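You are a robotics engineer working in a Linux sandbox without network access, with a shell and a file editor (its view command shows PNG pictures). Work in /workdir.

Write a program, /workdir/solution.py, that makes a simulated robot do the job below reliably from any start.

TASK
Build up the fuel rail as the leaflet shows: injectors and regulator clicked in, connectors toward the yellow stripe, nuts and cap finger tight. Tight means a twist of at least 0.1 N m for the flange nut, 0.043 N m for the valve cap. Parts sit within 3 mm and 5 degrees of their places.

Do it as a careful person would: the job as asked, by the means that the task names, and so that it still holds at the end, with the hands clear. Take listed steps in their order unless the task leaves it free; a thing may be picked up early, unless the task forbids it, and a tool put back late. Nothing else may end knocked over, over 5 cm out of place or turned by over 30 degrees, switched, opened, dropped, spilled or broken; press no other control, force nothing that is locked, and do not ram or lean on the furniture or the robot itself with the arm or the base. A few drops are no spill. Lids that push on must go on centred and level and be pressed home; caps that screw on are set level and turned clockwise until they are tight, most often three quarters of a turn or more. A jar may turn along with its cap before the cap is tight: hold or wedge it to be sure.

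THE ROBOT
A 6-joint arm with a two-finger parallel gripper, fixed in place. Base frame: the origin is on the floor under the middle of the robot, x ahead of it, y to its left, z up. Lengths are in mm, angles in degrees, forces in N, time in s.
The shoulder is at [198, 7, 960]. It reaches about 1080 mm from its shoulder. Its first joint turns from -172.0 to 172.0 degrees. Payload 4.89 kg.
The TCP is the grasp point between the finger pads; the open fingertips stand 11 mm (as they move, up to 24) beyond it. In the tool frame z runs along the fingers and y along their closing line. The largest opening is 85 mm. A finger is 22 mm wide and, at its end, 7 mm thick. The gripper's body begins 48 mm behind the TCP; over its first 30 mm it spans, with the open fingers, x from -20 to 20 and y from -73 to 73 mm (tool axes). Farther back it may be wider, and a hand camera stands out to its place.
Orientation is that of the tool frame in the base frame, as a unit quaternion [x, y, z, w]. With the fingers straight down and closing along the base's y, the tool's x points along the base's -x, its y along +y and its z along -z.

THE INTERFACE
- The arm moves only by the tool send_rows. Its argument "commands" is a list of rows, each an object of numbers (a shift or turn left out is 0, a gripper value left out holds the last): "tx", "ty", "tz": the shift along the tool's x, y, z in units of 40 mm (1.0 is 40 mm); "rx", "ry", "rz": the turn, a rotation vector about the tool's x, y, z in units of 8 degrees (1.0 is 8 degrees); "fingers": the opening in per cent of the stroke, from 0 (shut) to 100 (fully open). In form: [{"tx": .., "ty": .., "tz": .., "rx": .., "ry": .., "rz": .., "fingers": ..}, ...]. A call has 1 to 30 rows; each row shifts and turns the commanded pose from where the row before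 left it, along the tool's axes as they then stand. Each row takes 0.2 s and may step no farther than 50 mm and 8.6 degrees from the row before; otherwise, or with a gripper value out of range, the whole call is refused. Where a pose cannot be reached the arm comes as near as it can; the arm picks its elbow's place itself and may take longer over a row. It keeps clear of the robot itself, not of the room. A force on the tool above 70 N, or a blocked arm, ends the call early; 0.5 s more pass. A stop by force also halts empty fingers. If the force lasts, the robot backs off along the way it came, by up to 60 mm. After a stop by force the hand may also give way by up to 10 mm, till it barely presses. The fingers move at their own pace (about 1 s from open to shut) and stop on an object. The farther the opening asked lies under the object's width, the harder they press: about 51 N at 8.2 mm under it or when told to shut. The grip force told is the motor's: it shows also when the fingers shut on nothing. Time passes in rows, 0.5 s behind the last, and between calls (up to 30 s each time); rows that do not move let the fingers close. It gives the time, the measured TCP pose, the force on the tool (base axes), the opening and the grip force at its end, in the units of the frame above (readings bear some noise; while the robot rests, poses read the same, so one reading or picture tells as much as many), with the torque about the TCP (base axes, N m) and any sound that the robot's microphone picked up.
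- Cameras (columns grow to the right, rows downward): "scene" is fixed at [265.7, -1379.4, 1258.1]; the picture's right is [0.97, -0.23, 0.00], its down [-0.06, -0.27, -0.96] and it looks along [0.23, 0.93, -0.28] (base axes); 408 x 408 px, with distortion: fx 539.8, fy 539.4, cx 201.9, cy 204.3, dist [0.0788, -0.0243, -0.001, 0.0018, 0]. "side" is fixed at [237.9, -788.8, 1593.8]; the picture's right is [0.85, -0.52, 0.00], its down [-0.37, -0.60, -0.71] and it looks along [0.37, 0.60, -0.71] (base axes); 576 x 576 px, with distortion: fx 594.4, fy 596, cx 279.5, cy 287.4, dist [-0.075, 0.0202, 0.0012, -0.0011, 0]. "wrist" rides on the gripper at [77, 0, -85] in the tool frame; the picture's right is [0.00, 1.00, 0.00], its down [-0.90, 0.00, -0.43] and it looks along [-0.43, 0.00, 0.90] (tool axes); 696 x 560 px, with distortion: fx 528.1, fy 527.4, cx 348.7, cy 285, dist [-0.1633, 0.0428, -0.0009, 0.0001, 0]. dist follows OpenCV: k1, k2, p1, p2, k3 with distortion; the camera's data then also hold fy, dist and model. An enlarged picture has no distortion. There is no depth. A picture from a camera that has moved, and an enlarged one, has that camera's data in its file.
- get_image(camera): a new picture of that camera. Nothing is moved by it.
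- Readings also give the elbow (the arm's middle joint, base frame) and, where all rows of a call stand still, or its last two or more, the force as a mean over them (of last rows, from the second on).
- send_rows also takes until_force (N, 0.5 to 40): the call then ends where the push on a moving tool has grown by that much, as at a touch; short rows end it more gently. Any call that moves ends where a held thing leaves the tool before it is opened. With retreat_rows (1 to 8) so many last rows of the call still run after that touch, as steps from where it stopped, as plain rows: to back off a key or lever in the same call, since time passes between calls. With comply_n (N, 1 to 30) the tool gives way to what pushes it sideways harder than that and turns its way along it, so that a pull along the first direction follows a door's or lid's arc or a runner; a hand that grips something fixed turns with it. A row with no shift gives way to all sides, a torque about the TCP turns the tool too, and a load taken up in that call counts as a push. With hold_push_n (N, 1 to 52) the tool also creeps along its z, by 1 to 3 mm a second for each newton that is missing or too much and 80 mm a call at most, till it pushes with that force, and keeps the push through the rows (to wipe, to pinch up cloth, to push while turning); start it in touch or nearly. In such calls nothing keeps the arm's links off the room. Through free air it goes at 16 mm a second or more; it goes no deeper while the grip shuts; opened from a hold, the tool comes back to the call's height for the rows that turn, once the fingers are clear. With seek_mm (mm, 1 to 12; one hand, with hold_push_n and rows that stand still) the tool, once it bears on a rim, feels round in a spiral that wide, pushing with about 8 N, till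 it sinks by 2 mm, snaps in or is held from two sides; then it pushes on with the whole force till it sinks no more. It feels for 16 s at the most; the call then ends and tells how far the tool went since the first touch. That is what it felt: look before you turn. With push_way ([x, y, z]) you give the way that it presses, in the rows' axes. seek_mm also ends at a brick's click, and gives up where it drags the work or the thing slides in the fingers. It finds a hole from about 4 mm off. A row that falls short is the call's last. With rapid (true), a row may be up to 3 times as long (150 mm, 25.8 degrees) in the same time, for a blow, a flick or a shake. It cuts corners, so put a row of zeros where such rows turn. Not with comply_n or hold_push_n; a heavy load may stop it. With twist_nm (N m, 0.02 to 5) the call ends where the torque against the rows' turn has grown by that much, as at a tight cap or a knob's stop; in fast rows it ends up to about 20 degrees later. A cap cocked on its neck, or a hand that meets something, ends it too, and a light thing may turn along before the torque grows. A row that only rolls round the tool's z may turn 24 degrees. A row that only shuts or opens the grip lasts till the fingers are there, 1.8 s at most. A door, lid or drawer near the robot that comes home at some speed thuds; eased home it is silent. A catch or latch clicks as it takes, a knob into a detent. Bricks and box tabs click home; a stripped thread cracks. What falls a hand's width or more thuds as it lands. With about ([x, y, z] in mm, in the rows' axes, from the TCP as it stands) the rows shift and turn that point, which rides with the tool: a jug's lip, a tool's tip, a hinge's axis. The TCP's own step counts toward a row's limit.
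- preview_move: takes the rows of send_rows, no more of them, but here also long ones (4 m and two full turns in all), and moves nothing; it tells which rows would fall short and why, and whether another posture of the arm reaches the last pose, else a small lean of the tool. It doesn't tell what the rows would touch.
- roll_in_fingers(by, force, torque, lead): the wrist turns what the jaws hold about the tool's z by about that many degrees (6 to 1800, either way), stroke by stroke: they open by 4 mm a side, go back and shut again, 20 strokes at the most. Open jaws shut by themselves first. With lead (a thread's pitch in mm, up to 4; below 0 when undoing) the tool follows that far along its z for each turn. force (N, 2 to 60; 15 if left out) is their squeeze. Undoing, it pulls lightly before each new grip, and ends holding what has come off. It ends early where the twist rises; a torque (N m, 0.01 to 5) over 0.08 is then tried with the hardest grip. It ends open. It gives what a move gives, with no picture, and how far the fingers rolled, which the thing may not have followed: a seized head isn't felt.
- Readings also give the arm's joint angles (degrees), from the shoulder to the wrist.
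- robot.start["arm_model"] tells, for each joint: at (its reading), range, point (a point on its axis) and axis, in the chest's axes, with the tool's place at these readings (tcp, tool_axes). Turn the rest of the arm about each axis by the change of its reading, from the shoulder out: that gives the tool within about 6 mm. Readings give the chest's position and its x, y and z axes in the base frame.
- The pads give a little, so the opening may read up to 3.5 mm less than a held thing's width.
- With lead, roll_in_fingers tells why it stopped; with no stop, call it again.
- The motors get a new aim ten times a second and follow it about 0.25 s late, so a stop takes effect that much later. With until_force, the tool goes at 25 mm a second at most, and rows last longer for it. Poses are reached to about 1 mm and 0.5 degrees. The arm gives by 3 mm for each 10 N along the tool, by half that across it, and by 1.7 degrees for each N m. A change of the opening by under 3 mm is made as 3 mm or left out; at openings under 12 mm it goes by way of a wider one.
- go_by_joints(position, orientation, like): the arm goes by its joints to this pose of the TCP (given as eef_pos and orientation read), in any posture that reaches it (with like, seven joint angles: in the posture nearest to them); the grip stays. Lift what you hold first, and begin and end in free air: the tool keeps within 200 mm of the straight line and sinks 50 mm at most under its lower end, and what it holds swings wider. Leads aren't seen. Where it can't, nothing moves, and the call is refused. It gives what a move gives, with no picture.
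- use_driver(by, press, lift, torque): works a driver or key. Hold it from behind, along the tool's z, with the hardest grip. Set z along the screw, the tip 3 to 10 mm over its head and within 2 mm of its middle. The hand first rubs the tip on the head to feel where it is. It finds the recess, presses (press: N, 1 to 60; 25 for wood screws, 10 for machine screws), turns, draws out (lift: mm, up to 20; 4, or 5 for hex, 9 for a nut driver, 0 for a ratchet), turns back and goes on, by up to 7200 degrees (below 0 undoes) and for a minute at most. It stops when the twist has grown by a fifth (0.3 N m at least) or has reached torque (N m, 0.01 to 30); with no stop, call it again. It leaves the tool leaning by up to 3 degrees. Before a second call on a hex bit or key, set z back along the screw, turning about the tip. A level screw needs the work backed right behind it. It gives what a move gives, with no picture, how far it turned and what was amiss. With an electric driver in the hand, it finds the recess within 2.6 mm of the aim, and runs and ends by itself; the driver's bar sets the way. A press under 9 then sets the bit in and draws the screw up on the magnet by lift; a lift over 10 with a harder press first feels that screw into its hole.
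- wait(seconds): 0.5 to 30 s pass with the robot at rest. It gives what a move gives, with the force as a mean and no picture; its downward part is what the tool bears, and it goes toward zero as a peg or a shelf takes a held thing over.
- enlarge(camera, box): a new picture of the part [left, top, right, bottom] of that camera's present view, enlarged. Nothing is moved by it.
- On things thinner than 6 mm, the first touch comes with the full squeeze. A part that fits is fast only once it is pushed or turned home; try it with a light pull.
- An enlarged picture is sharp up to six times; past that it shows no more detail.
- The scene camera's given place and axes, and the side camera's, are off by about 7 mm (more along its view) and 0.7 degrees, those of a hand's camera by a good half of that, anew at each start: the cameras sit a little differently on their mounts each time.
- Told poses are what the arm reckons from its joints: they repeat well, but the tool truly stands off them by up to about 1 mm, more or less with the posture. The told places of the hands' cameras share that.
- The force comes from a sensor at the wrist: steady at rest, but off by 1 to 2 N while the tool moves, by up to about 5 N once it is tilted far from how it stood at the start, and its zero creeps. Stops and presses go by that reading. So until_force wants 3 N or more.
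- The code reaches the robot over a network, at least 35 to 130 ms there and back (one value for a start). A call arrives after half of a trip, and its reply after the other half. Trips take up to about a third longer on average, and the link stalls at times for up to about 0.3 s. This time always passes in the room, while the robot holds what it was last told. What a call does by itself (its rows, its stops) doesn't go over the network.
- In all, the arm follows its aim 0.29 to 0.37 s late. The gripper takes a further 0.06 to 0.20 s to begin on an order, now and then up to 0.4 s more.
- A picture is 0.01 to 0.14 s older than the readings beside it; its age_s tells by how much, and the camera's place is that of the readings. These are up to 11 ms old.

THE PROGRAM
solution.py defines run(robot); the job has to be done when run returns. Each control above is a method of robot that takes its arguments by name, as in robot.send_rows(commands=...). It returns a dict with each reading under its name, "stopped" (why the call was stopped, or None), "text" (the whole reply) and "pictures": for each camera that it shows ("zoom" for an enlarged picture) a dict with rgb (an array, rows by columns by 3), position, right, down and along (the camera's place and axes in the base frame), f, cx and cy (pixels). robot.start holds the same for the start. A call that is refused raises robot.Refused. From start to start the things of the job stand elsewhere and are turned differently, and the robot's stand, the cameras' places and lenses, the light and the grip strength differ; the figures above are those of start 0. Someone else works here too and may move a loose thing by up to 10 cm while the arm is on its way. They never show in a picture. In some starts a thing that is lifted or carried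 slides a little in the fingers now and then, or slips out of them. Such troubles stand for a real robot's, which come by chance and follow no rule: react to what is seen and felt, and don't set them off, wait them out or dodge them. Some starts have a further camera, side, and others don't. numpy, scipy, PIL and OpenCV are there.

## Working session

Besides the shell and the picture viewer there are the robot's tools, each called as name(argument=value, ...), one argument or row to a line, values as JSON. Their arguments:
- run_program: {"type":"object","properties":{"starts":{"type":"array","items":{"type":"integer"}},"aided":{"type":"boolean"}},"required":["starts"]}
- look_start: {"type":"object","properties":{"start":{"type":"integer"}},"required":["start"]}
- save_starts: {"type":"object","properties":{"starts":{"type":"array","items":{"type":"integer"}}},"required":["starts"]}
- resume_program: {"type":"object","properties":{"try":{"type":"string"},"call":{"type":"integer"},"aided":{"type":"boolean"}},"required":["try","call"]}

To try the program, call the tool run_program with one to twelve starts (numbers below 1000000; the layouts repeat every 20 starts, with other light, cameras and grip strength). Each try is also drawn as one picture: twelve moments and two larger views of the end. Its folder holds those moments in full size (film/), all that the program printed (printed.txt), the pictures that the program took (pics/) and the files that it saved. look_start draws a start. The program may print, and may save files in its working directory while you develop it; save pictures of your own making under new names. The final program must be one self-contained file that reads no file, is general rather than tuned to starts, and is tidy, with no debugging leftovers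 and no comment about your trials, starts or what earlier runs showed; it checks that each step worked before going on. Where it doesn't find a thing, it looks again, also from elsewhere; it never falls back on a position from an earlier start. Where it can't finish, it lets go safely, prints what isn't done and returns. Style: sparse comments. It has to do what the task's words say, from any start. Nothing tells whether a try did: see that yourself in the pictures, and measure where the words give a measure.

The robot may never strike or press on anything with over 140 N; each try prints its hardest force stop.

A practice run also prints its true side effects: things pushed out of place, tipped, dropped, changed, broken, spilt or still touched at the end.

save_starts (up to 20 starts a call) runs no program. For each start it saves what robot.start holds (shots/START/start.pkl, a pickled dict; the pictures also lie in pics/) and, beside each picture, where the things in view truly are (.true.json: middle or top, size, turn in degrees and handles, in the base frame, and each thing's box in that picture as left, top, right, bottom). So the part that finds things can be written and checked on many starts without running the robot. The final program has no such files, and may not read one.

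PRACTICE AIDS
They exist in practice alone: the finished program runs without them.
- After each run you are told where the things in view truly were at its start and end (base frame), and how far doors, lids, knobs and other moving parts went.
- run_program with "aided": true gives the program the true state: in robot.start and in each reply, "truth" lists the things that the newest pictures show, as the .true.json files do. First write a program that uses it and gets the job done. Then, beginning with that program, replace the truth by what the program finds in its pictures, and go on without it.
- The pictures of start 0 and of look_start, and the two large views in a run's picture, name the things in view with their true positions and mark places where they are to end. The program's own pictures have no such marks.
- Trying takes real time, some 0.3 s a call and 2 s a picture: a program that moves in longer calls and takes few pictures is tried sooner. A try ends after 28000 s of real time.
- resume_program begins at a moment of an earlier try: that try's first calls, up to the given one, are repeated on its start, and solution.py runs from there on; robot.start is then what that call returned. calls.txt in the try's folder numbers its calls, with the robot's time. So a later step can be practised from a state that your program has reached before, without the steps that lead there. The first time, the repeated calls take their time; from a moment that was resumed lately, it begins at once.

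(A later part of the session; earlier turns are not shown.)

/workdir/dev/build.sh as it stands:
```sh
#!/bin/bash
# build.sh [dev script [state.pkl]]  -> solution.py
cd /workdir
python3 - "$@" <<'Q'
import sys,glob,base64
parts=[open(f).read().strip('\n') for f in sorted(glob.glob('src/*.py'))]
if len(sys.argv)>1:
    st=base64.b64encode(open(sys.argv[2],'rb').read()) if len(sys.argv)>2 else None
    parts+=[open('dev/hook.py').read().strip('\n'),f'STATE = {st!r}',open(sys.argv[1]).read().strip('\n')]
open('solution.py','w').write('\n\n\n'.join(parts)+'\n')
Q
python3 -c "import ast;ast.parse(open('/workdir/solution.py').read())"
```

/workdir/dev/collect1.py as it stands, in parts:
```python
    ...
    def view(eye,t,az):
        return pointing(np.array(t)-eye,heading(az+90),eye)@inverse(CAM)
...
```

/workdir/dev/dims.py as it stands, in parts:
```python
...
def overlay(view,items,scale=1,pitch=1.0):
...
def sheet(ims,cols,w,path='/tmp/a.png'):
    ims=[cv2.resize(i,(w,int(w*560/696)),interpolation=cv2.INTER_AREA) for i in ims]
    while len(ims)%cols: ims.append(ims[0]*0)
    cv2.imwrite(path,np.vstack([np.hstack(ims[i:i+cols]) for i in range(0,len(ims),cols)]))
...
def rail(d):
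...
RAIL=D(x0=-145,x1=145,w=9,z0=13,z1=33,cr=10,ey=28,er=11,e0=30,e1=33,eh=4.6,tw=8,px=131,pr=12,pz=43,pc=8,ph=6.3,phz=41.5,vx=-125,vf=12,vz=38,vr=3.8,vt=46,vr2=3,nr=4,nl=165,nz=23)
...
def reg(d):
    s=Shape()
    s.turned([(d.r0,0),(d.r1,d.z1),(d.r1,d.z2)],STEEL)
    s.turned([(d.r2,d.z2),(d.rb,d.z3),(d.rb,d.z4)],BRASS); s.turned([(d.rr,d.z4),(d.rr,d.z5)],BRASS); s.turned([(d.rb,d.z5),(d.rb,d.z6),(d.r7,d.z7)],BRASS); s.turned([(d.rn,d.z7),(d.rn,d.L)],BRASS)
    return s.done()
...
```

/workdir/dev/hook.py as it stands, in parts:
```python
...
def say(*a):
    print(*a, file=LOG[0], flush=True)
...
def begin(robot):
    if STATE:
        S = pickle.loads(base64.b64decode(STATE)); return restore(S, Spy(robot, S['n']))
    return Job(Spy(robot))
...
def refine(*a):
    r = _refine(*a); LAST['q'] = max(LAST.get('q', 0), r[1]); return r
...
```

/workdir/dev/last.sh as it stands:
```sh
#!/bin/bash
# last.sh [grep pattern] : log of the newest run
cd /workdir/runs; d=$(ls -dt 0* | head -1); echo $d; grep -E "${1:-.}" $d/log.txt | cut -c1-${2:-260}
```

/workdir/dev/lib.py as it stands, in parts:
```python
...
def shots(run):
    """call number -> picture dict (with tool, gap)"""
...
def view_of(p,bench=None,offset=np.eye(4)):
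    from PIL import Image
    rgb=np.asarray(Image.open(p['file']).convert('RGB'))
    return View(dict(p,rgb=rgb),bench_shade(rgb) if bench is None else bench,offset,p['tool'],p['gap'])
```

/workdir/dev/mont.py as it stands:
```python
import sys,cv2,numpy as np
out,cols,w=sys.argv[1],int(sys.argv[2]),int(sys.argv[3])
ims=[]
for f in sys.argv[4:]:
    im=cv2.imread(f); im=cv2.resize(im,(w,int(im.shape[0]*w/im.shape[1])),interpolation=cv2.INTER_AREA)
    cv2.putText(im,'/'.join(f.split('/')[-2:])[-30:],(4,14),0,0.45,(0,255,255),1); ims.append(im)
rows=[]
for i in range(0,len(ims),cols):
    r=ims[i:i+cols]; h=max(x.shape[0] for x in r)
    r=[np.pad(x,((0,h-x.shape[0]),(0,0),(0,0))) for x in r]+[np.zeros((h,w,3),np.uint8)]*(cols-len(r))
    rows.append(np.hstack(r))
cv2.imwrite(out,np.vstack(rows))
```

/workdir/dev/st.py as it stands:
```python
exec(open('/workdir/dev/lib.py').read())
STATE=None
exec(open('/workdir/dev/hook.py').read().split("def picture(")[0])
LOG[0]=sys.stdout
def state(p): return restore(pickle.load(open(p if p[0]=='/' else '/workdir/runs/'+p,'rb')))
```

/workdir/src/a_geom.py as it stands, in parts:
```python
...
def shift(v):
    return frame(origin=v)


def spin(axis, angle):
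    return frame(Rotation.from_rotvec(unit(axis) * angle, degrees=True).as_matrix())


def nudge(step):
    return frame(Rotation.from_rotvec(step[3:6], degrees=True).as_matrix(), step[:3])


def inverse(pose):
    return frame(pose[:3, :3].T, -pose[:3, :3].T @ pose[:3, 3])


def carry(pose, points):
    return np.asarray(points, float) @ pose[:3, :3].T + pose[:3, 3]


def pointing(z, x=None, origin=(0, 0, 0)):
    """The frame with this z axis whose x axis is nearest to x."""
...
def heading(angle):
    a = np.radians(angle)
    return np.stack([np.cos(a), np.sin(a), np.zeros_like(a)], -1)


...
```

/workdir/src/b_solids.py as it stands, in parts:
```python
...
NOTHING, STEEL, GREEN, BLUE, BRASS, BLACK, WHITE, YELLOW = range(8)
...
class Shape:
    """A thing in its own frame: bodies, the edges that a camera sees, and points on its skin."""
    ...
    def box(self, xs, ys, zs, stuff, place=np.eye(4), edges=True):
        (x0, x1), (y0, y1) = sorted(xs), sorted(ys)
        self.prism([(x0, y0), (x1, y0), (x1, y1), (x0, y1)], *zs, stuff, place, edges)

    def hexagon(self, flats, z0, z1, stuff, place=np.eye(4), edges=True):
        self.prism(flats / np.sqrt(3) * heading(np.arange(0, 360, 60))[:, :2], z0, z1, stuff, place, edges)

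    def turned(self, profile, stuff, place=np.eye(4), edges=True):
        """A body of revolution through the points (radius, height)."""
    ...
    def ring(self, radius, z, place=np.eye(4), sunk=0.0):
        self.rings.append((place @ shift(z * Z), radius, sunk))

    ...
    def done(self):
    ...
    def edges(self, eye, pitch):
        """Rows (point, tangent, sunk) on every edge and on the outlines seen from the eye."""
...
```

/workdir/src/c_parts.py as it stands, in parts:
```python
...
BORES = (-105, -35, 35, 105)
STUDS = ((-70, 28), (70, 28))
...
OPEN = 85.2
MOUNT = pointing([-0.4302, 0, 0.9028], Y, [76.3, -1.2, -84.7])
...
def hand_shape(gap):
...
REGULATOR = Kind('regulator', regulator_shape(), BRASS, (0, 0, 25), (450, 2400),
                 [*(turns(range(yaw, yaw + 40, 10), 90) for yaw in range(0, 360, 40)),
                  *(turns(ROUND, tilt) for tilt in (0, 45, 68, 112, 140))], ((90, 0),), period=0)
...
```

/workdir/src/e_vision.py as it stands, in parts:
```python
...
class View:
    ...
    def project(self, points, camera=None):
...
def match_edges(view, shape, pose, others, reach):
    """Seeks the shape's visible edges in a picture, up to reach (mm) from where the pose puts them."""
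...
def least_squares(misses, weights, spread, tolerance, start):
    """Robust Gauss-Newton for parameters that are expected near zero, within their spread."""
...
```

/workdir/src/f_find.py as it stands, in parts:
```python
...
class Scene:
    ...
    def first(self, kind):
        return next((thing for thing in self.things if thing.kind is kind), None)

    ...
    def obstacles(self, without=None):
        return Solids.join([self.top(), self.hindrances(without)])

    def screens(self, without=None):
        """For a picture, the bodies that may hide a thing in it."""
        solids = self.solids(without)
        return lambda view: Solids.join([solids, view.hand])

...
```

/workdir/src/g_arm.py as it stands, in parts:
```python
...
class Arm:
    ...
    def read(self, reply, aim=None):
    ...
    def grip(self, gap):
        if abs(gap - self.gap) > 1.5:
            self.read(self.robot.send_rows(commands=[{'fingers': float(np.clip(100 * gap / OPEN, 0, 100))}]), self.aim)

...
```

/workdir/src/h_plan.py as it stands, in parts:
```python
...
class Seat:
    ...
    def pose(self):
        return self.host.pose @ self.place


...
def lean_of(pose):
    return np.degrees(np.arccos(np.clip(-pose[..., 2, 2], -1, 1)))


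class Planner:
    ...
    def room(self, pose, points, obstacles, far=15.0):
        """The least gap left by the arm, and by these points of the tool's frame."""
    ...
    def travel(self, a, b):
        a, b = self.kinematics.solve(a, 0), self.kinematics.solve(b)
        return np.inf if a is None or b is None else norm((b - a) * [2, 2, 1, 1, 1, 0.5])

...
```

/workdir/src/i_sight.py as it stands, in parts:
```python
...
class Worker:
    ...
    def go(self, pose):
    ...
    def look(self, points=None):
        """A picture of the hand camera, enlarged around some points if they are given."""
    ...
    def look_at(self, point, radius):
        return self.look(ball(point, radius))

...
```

View /tmp/a.png

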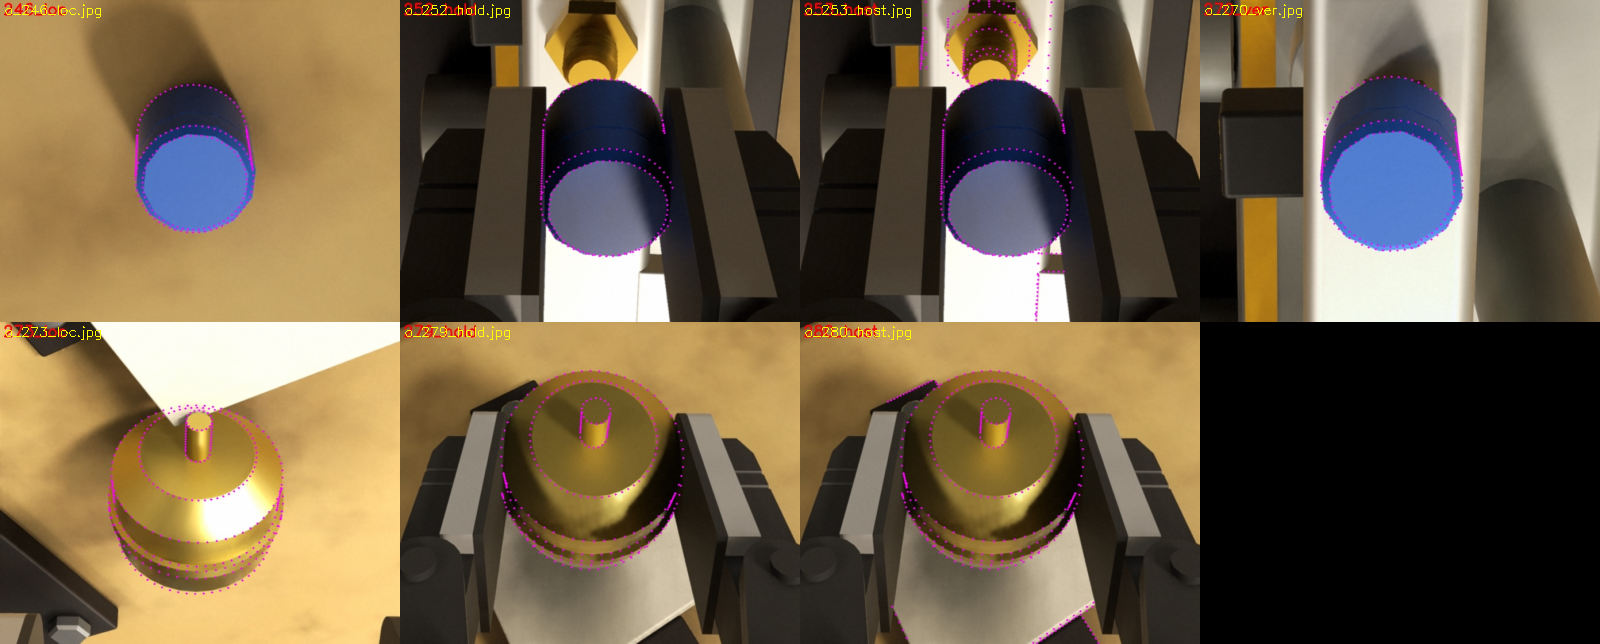

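```bash
cd /workdir
cat > dev/x_exp.py <<'P'
def run(robot):
    job = begin(robot); arm = job.arm; r = job.robot; sc = job.scene
    try:
        arm.grip(OPEN); rail = sc.first(RAIL); reg = sc.first(REGULATOR)
        for name, p, rad in (('valve', carry(rail.pose, [-125, 0, 35]), 45), ('port', carry(rail.pose, [110, 0, 35]), 50), ('reg', reg.middle, 38)):
            for side, tilt in ((0, 2), (10, 45), (100, 45), (190, 42), (280, 45)):
                way = np.cos(np.radians(tilt)) * Z + np.sin(np.radians(tilt)) * heading(side)
                C = [pointing(-way, heading(y), p + 210 * way) @ inverse(MOUNT) for y in range(0, 360, 15)]
                C = sorted((c for c in C if job.planner.travel(arm.aim, c) < np.inf and job.planner.room(c, hand_shape(85).points, sc.obstacles(), 20) >= 20), key=lambda c: lean_of(c) + job.planner.travel(arm.aim, c) / 10)
                try: job.go(C[0])
                except (Trouble, IndexError): say('skip', name, side); continue
                job.look_at(p, rad); say('#', name, r.n); job.look()
    except Exception:
        say(traceback.format_exc())
P
dev/build.sh dev/x_exp.py runs/015_start0/state_243.pkl; sed -n 1,60p dev/dims.py | cut -c1-220
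```

```text
import sys,pickle,json
exec(''.join(open('/workdir/src/'+f).read() for f in ['a_geom.py','b_solids.py','e_vision.py']))
np.set_printoptions(precision=2,suppress=True,linewidth=150)
NONE=Solids.join([])
def overlay(view,items,scale=1,pitch=1.0):
    im=cv2.resize(np.clip(view.rgb[...,::-1],0,255).astype(np.uint8),None,fx=scale,fy=scale,interpolation=cv2.INTER_CUBIC).copy()
    allso=Solids.join([s.solids.at(p) for s,p in items])
    for s,p in items:
        rows=s.edges(carry(inverse(p),view.eye),pitch); P=carry(p,rows[:,:3])
        if not len(P): continue
        vis=allso.cast(view.eye,unit(P-view.eye))[0]>np.linalg.norm(P-view.eye,axis=1)-0.5-2*rows[:,6]
        for u in (view.project(P[vis])+0.5)*scale-0.5:
            if abs(u).max()<5000: cv2.circle(im,(int(u[0]*16),int(u[1]*16)),16,(255,0,255),-1,cv2.LINE_AA,4)
    return im
def sheet(ims,cols,w,path='/tmp/a.png'):
    ims=[cv2.resize(i,(w,int(w*560/696)),interpolation=cv2.INTER_AREA) for i in ims]
    while len(ims)%cols: ims.append(ims[0]*0)
    cv2.imwrite(path,np.vstack([np.hstack(ims[i:i+cols]) for i in range(0,len(ims),cols)]))
class D(dict): __getattr__=dict.__getitem__
def man(d):
    s=Shape()
    s.box((-d.pl,d.pl),(d.py0,d.py1),(0,d.pz),BLACK)
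    s.box((-d.bl+d.bo,d.bl+d.bo),(d.by0,d.by1),(d.pz,d.bz),STEEL,edges=False)
    s.box((-d.sl+d.so,d.sl+d.so),(d.sy0,d.sy1),(d.sz-0.3,d.sz),YELLOW)
    for k in (-1.5,-.5,.5,1.5):
        at=shift([k*d.pitch+d.bx,0,0])
        s.turned([(d.br,d.bz),(d.br,d.bt)],STEEL,at); s.ring(d.cr,d.bt,at); s.ring(d.hr,d.hz,at,2)
        s.turned([(d.qr,-d.by0),(d.qr,d.ql)],STEEL,at@shift([0,0,d.qz])@spin(X,90))
    for k in (-1,1):
        at=shift([k*d.px+d.bx,d.py,0])
        s.turned([(d.pr0,d.bz),(d.pr,d.pt)],STEEL,at); s.turned([(d.sr,d.pt),(d.sr,d.st-1),(d.sr2,d.st)],STEEL,at)
    return s.done()
MAN=D(pl=165,py0=-57.5,py1=57.5,pz=8,bl=142,bo=0,by0=-22,by1=43,bz=30,sl=142,so=0,sy0=-22,sy1=-16,sz=30.5,pitch=67,bx=0,br=13,bt=42,cr=9,hr=7.3,hz=40.5,qr=13,ql=42,qz=20,px=67,py=28,pr0=10,pr=9,pt=115,sr=4,st=130,sr2=3.2
def fit_dims(build,d,pose,views,reaches,corr=None,fixed=(),pose_spread=(20,20,.01,.001,.001,10),sp=3.,wobble=0.25):
    keys=[k for k in d if k not in fixed]; nv=len(views)
    x=np.zeros(len(keys)+12+3*nv); spread=np.r_[[sp]*len(keys),pose_spread,[5,5,5,1,1,1] if corr is None else [1e-4]*6,[wobble]*(3*nv)]
    c0=np.eye(4) if corr is None else corr; n=len(keys)
    cur=lambda x:D(d,**{k:d[k]+x[i] for i,k in enumerate(keys)})
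    cam=lambda x,i:shift(x[n+12+3*i:n+15+3*i])@views[i].told@c0@nudge(x[n+6:n+12])
    for reach in reaches:
        s=build(cur(x)); P=pose@nudge(x[n:n+6]); x0=x.copy()
        vs=[build(cur(x+1e-3*e)) for e in np.eye(len(x))[:n]]
        M=[];J=[]
        for i,v in enumerate(views):
            v.camera=cam(x,i); m=match_edges(v,s,P,NONE,reach); M.append(m)
            eye=carry(inverse(P),v.eye); pitch=max(.7,5/m.scale); E=s.edges(eye,pitch)[:,:3]
            idx=np.array([np.argmin(np.abs(E-p).sum(1)) for p in m.points],int)
            cols=[]
            for t in vs:
                E2=t.edges(eye,pitch)[:,:3]
                cols.append((E2[idx]-E[idx])/1e-3 if len(E2)==len(E) else np.zeros((len(idx),3)))
            J.append(np.stack(cols,-1) if n else np.zeros((len(idx),3,0)))
        def mis(x):
            P=pose@nudge(x[n:n+6]); out=[]
            for i,(m,j) in enumerate(zip(M,J)):
                out.append(((m.view.project(carry(P,m.points+j@(x[:n]-x0[:n])),cam(x,i))*m.normals).sum(1)-m.offsets)/m.scale)
            return np.concatenate(out)
        w=np.concatenate([m.weights for m in M]); x=least_squares(mis,w,spread,max(.12,reach/3),x)
        r=mis(x); print(reach,len(r),'med',np.median(np.abs(r[w>.2])).round(3),'inl',(w*(np.abs(r)<.3)).sum()/w.sum())
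    for i,v in enumerate(views): v.camera=cam(x,i)
```

resume_program(
  try="015_start0",
  call=243,
)

```text
start 0: the program ran to its end; ended at 508 s after 45 calls; force stops 0; side effects: none; picture: runs/017_start0/film.png
truly, at the start (base frame, mm): fuel rail middle [582.0, 102.0, 763.0], turned -11.0 degrees; green injector middle [664.0, 11.0, 753.0], turned 86.0 degrees; green injector middle [506.0, -239.0, 749.0], turned -16.0 degrees; green injector middle [812.0, 228.0, 749.0], turned 16.0 degrees; green injector middle [499.0, -116.0, 749.0], turned -40.0 degrees; flange nut middle [729.0, -248.0, 745.0], turned 107.0 degrees; flange nut middle [752.0, -479.0, 745.0], turned 52.0 degrees; pressure regulator middle [610.0, -404.0, 759.0], turned 149.0 degrees; valve cap middle [792.0, -400.0, 748.0], turned -31.0 degrees
truly, at the end (base frame, mm): fuel rail middle [623.0, -160.0, 859.0], turned -90.0 degrees; green injector middle [603.0, -275.0, 812.0], turned -91.0 degrees; green injector middle [603.0, -65.0, 812.0], turned -89.0 degrees; green injector middle [603.0, -135.0, 812.0], turned -89.0 degrees; green injector middle [603.0, -205.0, 812.0], turned -91.0 degrees; flange nut middle [729.0, -248.0, 745.0], turned 107.0 degrees; flange nut middle [752.0, -479.0, 745.0], turned 52.0 degrees; pressure regulator middle [610.0, -404.0, 759.0], turned 149.0 degrees; valve cap middle [792.0, -400.0, 748.0], turned -31.0 degrees
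```

```bash
cd /workdir; dev/last.sh '^#|skip|Error' 260 | tr '\n' ' '; cd $(ls -dt runs/0* | head -1); python3 ../../dev/mont.py /tmp/a.png 5 380 $(ls pics/*zoom.png | tail -15)
```

```text
017_start0 # valve 246 # valve 249 # valve 252 # valve 255 # valve 258 # port 261 # port 265 # port 268 # port 271 # port 274 # reg 277 # reg 281 skip reg 100 # reg 284 # reg 287 
```

View /tmp/a.png

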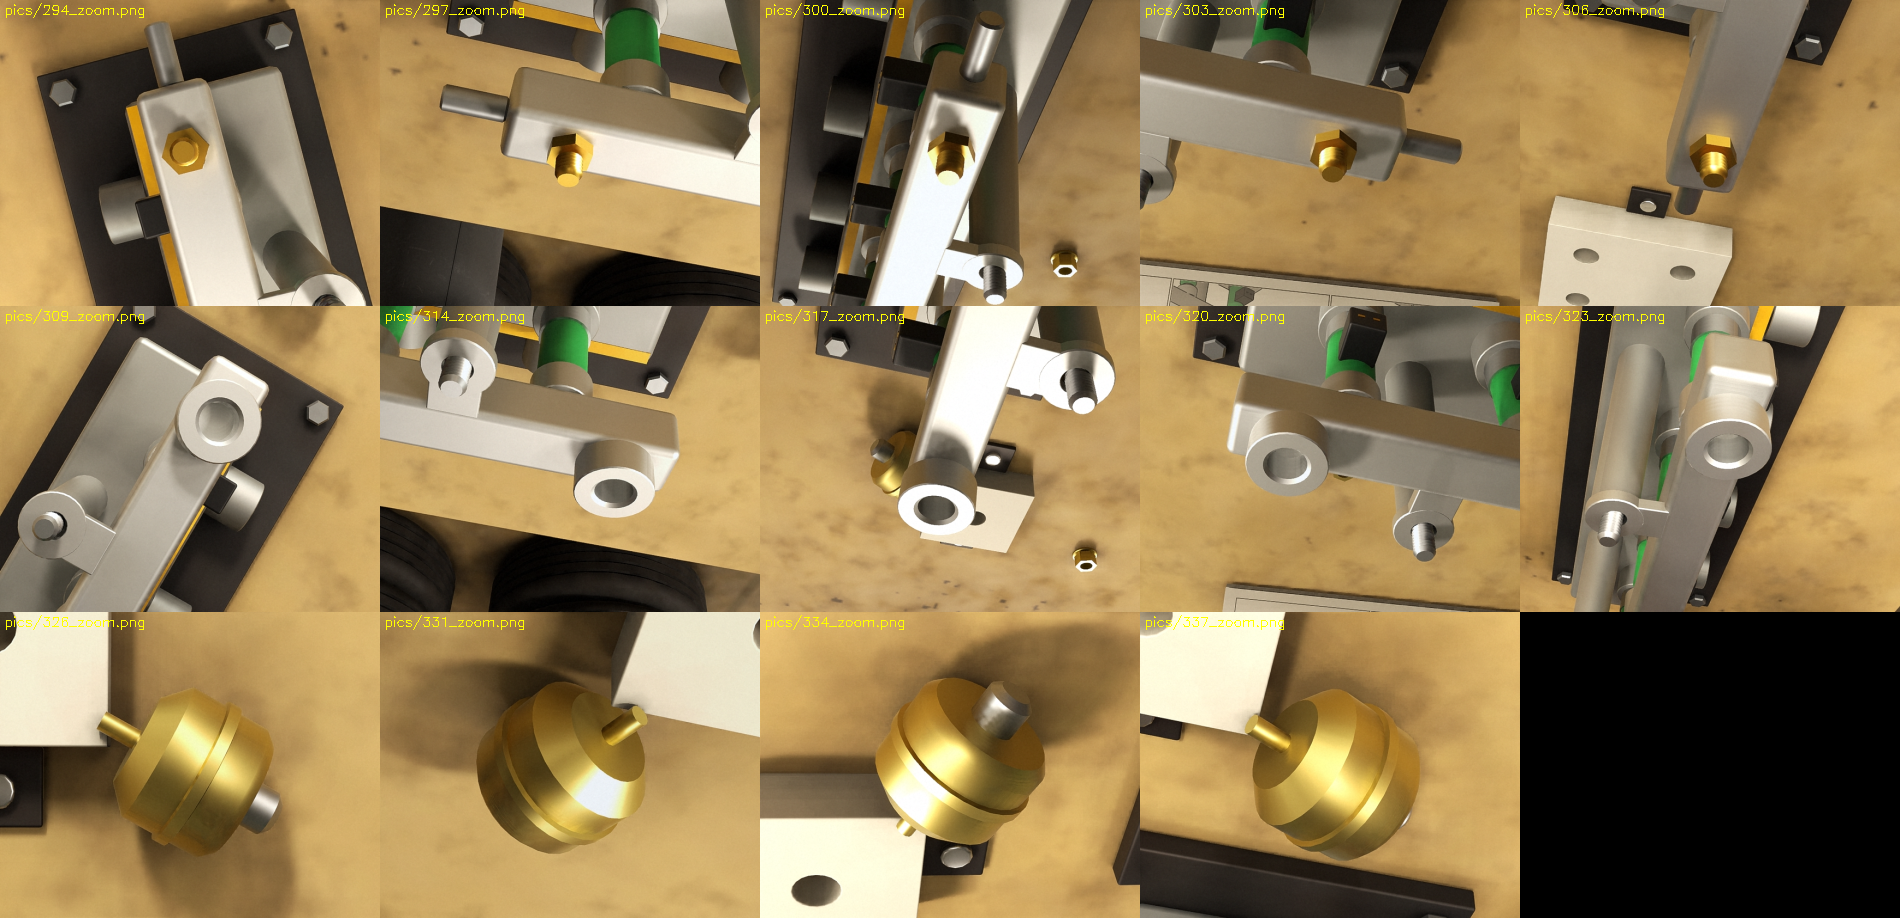

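```bash
cd /workdir && cat > dev/dims2.py <<'P'
exec(open('/workdir/dev/st.py').read())
src=open('/workdir/dev/dims.py').read()
class D(dict): __getattr__=dict.__getitem__
def fit_dims(build,d,pose,views,reaches,others,fixed=(),pose_spread=(2,2,2,3,3,3),sp=2.,wobble=0.3):
    keys=[k for k in d if k not in fixed]; nv=len(views); n=len(keys); C=[v.camera for v in views]
    x=np.zeros(n+6+3*nv); spread=np.r_[[sp]*n,pose_spread,[wobble]*(3*nv)]
    cur=lambda x:D(d,**{k:d[k]+x[i] for i,k in enumerate(keys)})
    cam=lambda x,i:shift(x[n+6+3*i:n+9+3*i])@C[i]
    for reach in reaches:
        s=build(cur(x)); P=pose@nudge(x[n:n+6]); x0=x.copy(); vs=[build(cur(x+1e-3*e)) for e in np.eye(len(x))[:n]]; M=[];J=[]
        for i,v in enumerate(views):
            v.camera=cam(x,i); m=match_edges(v,s,P,others(v),reach); M.append(m)
            eye=carry(inverse(P),v.eye); pitch=1.0; E=s.edges(eye,pitch)[:,:3]
            idx=np.array([np.argmin(np.abs(E-p).sum(1)) for p in m.points],int); cols=[]
            for t in vs:
                E2=t.edges(eye,pitch)[:,:3]; cols.append((E2[idx]-E[idx])/1e-3 if len(E2)==len(E) else np.zeros((len(idx),3)))
            J.append(np.stack(cols,-1))
        def mis(x):
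            P=pose@nudge(x[n:n+6])
            return np.concatenate([((m.view.project(carry(P,m.points+j@(x[:n]-x0[:n])),cam(x,i))*m.normals).sum(1)-m.offsets)/m.scale for i,(m,j) in enumerate(zip(M,J))])
        w=np.concatenate([m.weights for m in M]); x=least_squares(mis,w,spread,max(.12,reach/3),x); r=mis(x)
    print('med',np.median(np.abs(r[w>.2])).round(3),'q',(w*(np.abs(r)<.3)).sum()/sum(m.sought for m in M), 'pose',x[n:n+6],'wob',np.abs(x[n+6:]).max())
    for i,v in enumerate(views): v.camera=cam(x,i)
    print({k:round(float(v),2) for k,v in cur(x).items()}); return build(cur(x)),pose@nudge(x[n:n+6])
job=state('015_start0/state_243.pkl'); sc=job.scene; S=shots('017_start0')
def reg(d):
    s=Shape(2.5)
    s.turned([(d.a,0),(d.b,d.bz),(d.b,d.st)],STEEL)
    s.turned([(d.c,d.st),(d.d,d.dz),(d.d,d.e0)],BRASS); s.turned([(d.e,d.e0),(d.e,d.e1)],BRASS)
    s.turned([(d.f,d.e1),(d.f,d.fz),(d.g,d.gz)],BRASS); s.turned([(d.h,d.gz),(d.h,d.hz)],BRASS); return s.done()
def rail(d):
    s=Shape(3); w,r=d.w,d.r
    for x in (-145,-72.5,0,72.5):
        s.box((x,x+72.5),(-w+r/2,w-r/2),(d.z0+r/2,d.z1-r/2),STEEL,edges=False)
        for y,z in product((-w+r,w-r),(d.z0+r,d.z1-r)):
            s.cones.append((shift([0,y,z])@spin(Y,90),r,x,r,x+72.5))
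    for x,z in product((-d.l+r,d.l-r),(d.z0+r,d.z1-r)): s.cones.append((shift([x,0,z])@spin(X,90),r,-8,r,8))
    for x in BORES: s.turned([(d.cr,d.c0),(d.cr,d.z0)],STEEL,shift([x,0,0]))
    for x,y in STUDS:
        s.turned([(d.er,d.e0),(d.er,d.e1)],STEEL,shift([x,y,0])); s.ring(d.eh,d.e1,shift([x,y,0]))
        s.box((x-d.tw,x+d.tw),(d.ty,y-8),(d.e0,d.e1),STEEL)
    s.turned([(d.pr,d.z1),(d.pr,d.pt)],STEEL,shift(d.px*X)); s.ring(d.pc,d.pt,shift(d.px*X)); s.ring(d.ph,d.pt-1,shift(d.px*X),sunk=2)
    s.hexagon(d.vh,d.z1,d.vb,BRASS,shift(d.vx*X)@spin(Z,30))
    s.turned([(d.vr,d.vb),(d.vr,d.vt-1),(d.vr2,d.vt)],BRASS,shift(d.vx*X))
    s.turned([(d.ir,145),(d.ir,d.il)],STEEL,shift(d.iz*Z)@spin(Y,-90)); return s.done()
if sys.argv[1]=='reg':
    t=sc.first(REGULATOR); V=[view_of(S[n],job.bench,job.offset) for n in (277,281,284,287)]
    d=D(a=4,b=6,bz=2,st=10,c=15.9,d=17.8,dz=12.5,e0=21.5,e=19,e1=24.5,f=17.8,fz=34,g=11.9,gz=40,h=2.5,hz=50)
    p=refine(t.kind.shape,t.pose,V,sc.screens(t),(3,2,1.3),(4,4,4,8,8,8))[0]
    s,p=fit_dims(reg,d,p,V,(2,1.5,1,.8,.6,.5,.5),sc.screens(t)); print(carry(p,s.middle))
else:
    t=sc.first(RAIL); V=[view_of(S[n],job.bench,job.offset) for n in (246,249,252,255,258,261,265,268,271,274)]
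    d=D(w=11,r=2.5,z0=12,z1=34,l=145,cr=11.4,c0=0,er=11,e0=29.5,e1=34.5,eh=4.55,tw=7.5,ty=10,pr=12.9,pt=45.7,px=127,pc=8,ph=6.6,vh=12.2,vb=38,vx=-125,vr=3.75,vt=48,vr2=3.1,ir=4,il=165,iz=23)
    s,p=fit_dims(rail,d,t.pose,V,(2.5,2,1.5,1,.8,.6,.5,.5),sc.screens(t),fixed=('r',),pose_spread=(1,1,.01,.01,.01,.5)); V=V[1:4]+V[6:9]; print(p[2,3])
sheet([overlay(v,[(s,p)],pitch=1.2) for v in V],3 if len(V)>4 else 4,600 if len(V)>4 else 450)
P
python3 dev/dims2.py reg; cp /tmp/a.png /tmp/b.png; python3 dev/dims2.py rail
```

```text
med 0.032 q 0.7935951904987542 pose [ 0.06 -0.02 -0.05 -0.12 -0.03  0.  ] wob 0.32287334212434987
{'a': 3.91, 'b': 6.01, 'bz': 1.96, 'st': 9.97, 'c': 15.91, 'd': 18.38, 'dz': 12.82, 'e0': 21.4, 'e': 19.72, 'e1': 24.48, 'f': 18.43, 'fz': 33.94, 'g': 11.92, 'gz': 39.94, 'h': 2.5, 'hz': 49.92}
[ 609.99 -404.77  759.03]
med 0.145 q 0.48991088208685885 pose [-0.12 -0.32 -0.    0.   -0.   -0.2 ] wob 0.19268954458999574
{'w': 10.76, 'r': 2.5, 'z0': 13.06, 'z1': 33.05, 'l': 144.76, 'cr': 11.51, 'c0': -0.87, 'er': 10.86, 'e0': 29.8, 'e1': 34.54, 'eh': 4.25, 'tw': 7.8, 'ty': 8.94, 'pr': 13.27, 'pt': 45.7, 'px': 125.62, 'pc': 6.76, 'ph': 6.78, 'vh': 12.06, 'vb': 37.49, 'vx': -125.09, 'vr': 3.46, 'vt': 46.7, 'vr2': 3.01, 'ir': 4.02, 'il': 164.25, 'iz': 23.3}
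835.2734730542765
```

View /tmp/a.png

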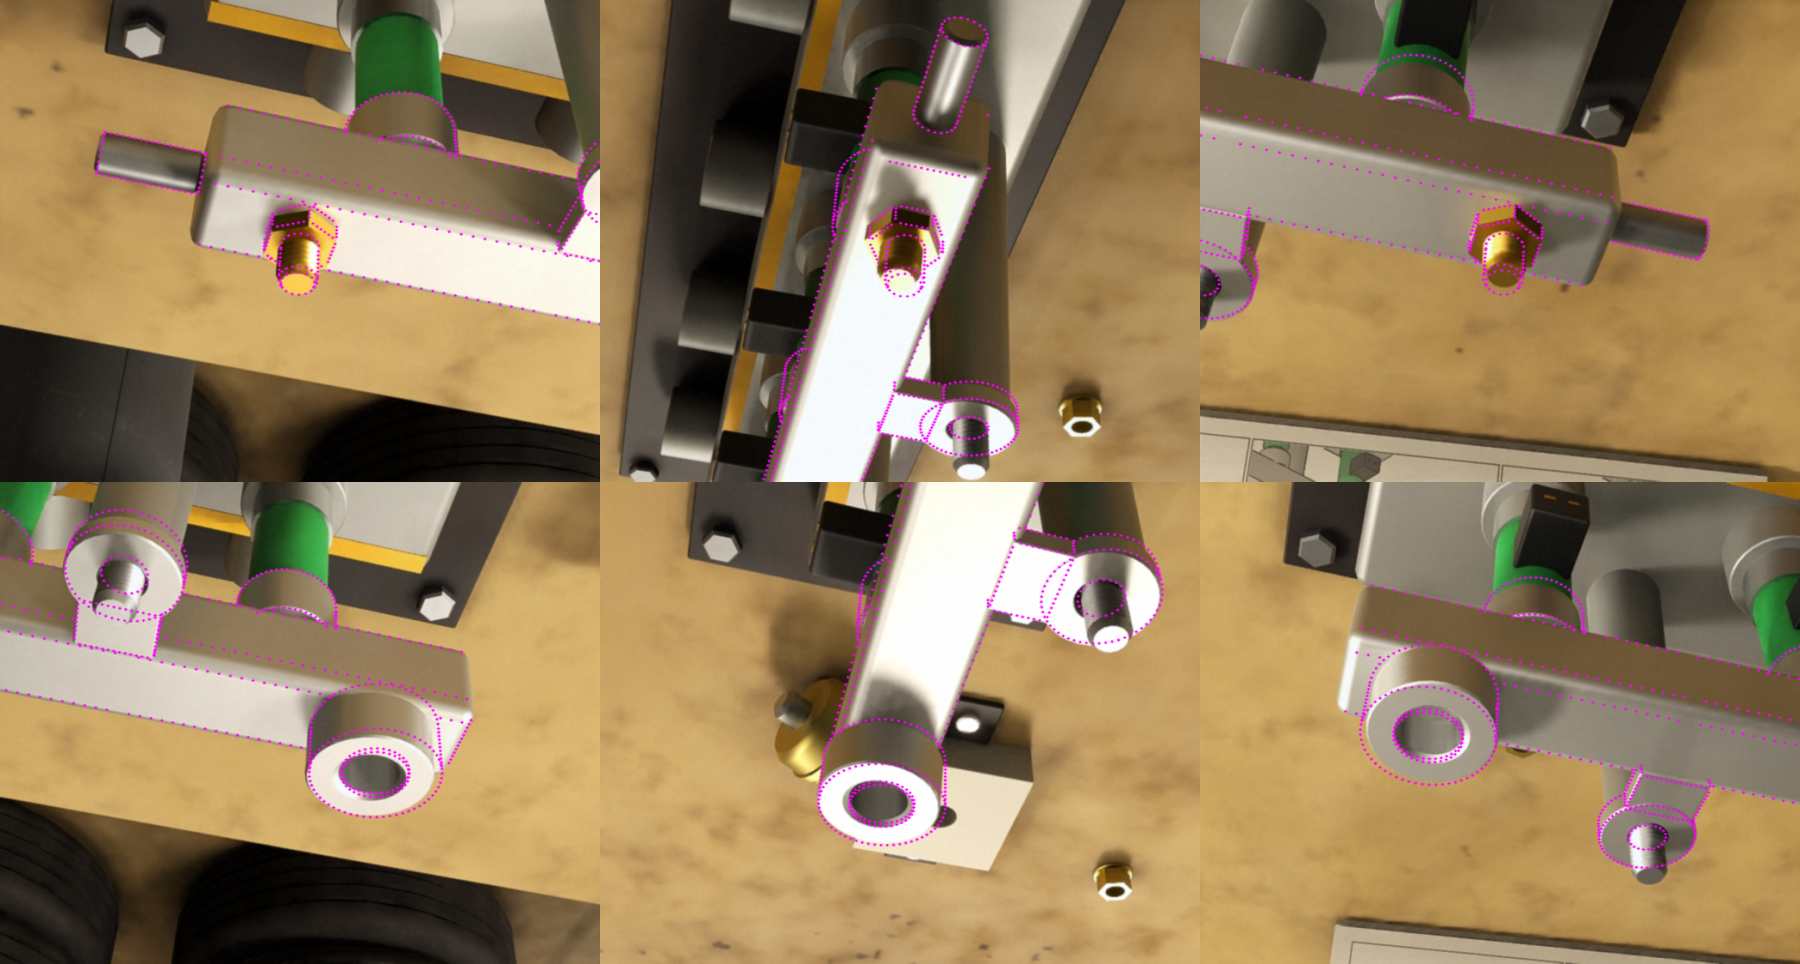

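View /tmp/b.png

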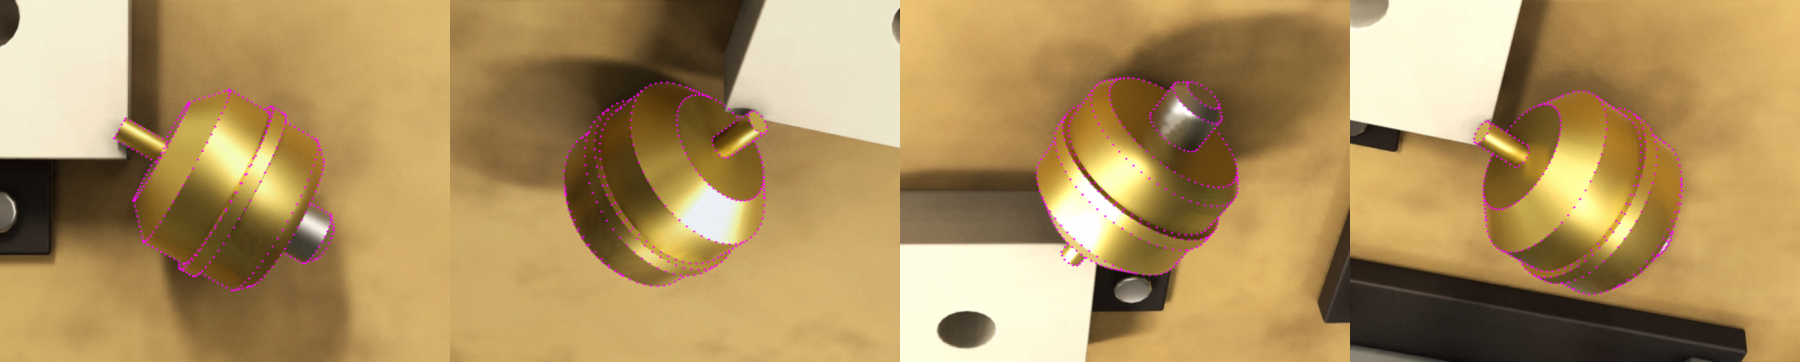

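```bash
cd /workdir && sed -i 's/px=127,pc=8,ph=6.6,vh=12.2,vb=38,vx=-125,vr=3.75,vt=48,vr2=3.1/px=125,pc=7.5,ph=6.3,vh=12.1,vb=37.3,vx=-125,vr=3.75,vt=45,vr2=3.0/; s/w=11,r=2.5,z0=12,z1=34/w=11,r=3,z0=13,z1=33.2/; s/(2.5,2,1.5,1,.8,.6,.5,.5),sc.screens(t),fixed=(.r.,)/(1.5,1,1,.8,.8,.6,.5,.5,.5),sc.screens(t),fixed=("r","c0")/' dev/dims2.py && python3 - <<'P'
s=open('/workdir/dev/dims2.py').read()
s=s[:s.index("sheet([overlay")]+'''
ims=[]
for v,c in zip(V,[[-125,0,40]]*3+[[125,0,44]]*3):
    im=overlay(v,[(s,p)],scale=2,pitch=0.8); u=(v.project(carry(p,c))*2).astype(int); ims.append(cv2.getRectSubPix(im,(500,402),(float(u[0]),float(u[1]))))
sheet(ims,3,450)
'''
open('/workdir/dev/dims2.py','w').write(s)
P
python3 dev/dims2.py rail
```

```text
med 0.144 q 0.46688590367802096 pose [-0.14 -0.17 -0.    0.    0.   -0.14] wob 0.3523051995047137
{'w': 11.39, 'r': 3.0, 'z0': 13.48, 'z1': 33.01, 'l': 145.04, 'cr': 11.88, 'c0': 0.0, 'er': 10.86, 'e0': 29.8, 'e1': 34.45, 'eh': 4.24, 'tw': 7.79, 'ty': 8.95, 'pr': 12.85, 'pt': 45.81, 'px': 125.19, 'pc': 6.83, 'ph': 6.24, 'vh': 12.06, 'vb': 37.34, 'vx': -125.12, 'vr': 3.97, 'vt': 44.53, 'vr2': 3.11, 'ir': 4.03, 'il': 164.27, 'iz': 23.41}
835.2734553039251
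```

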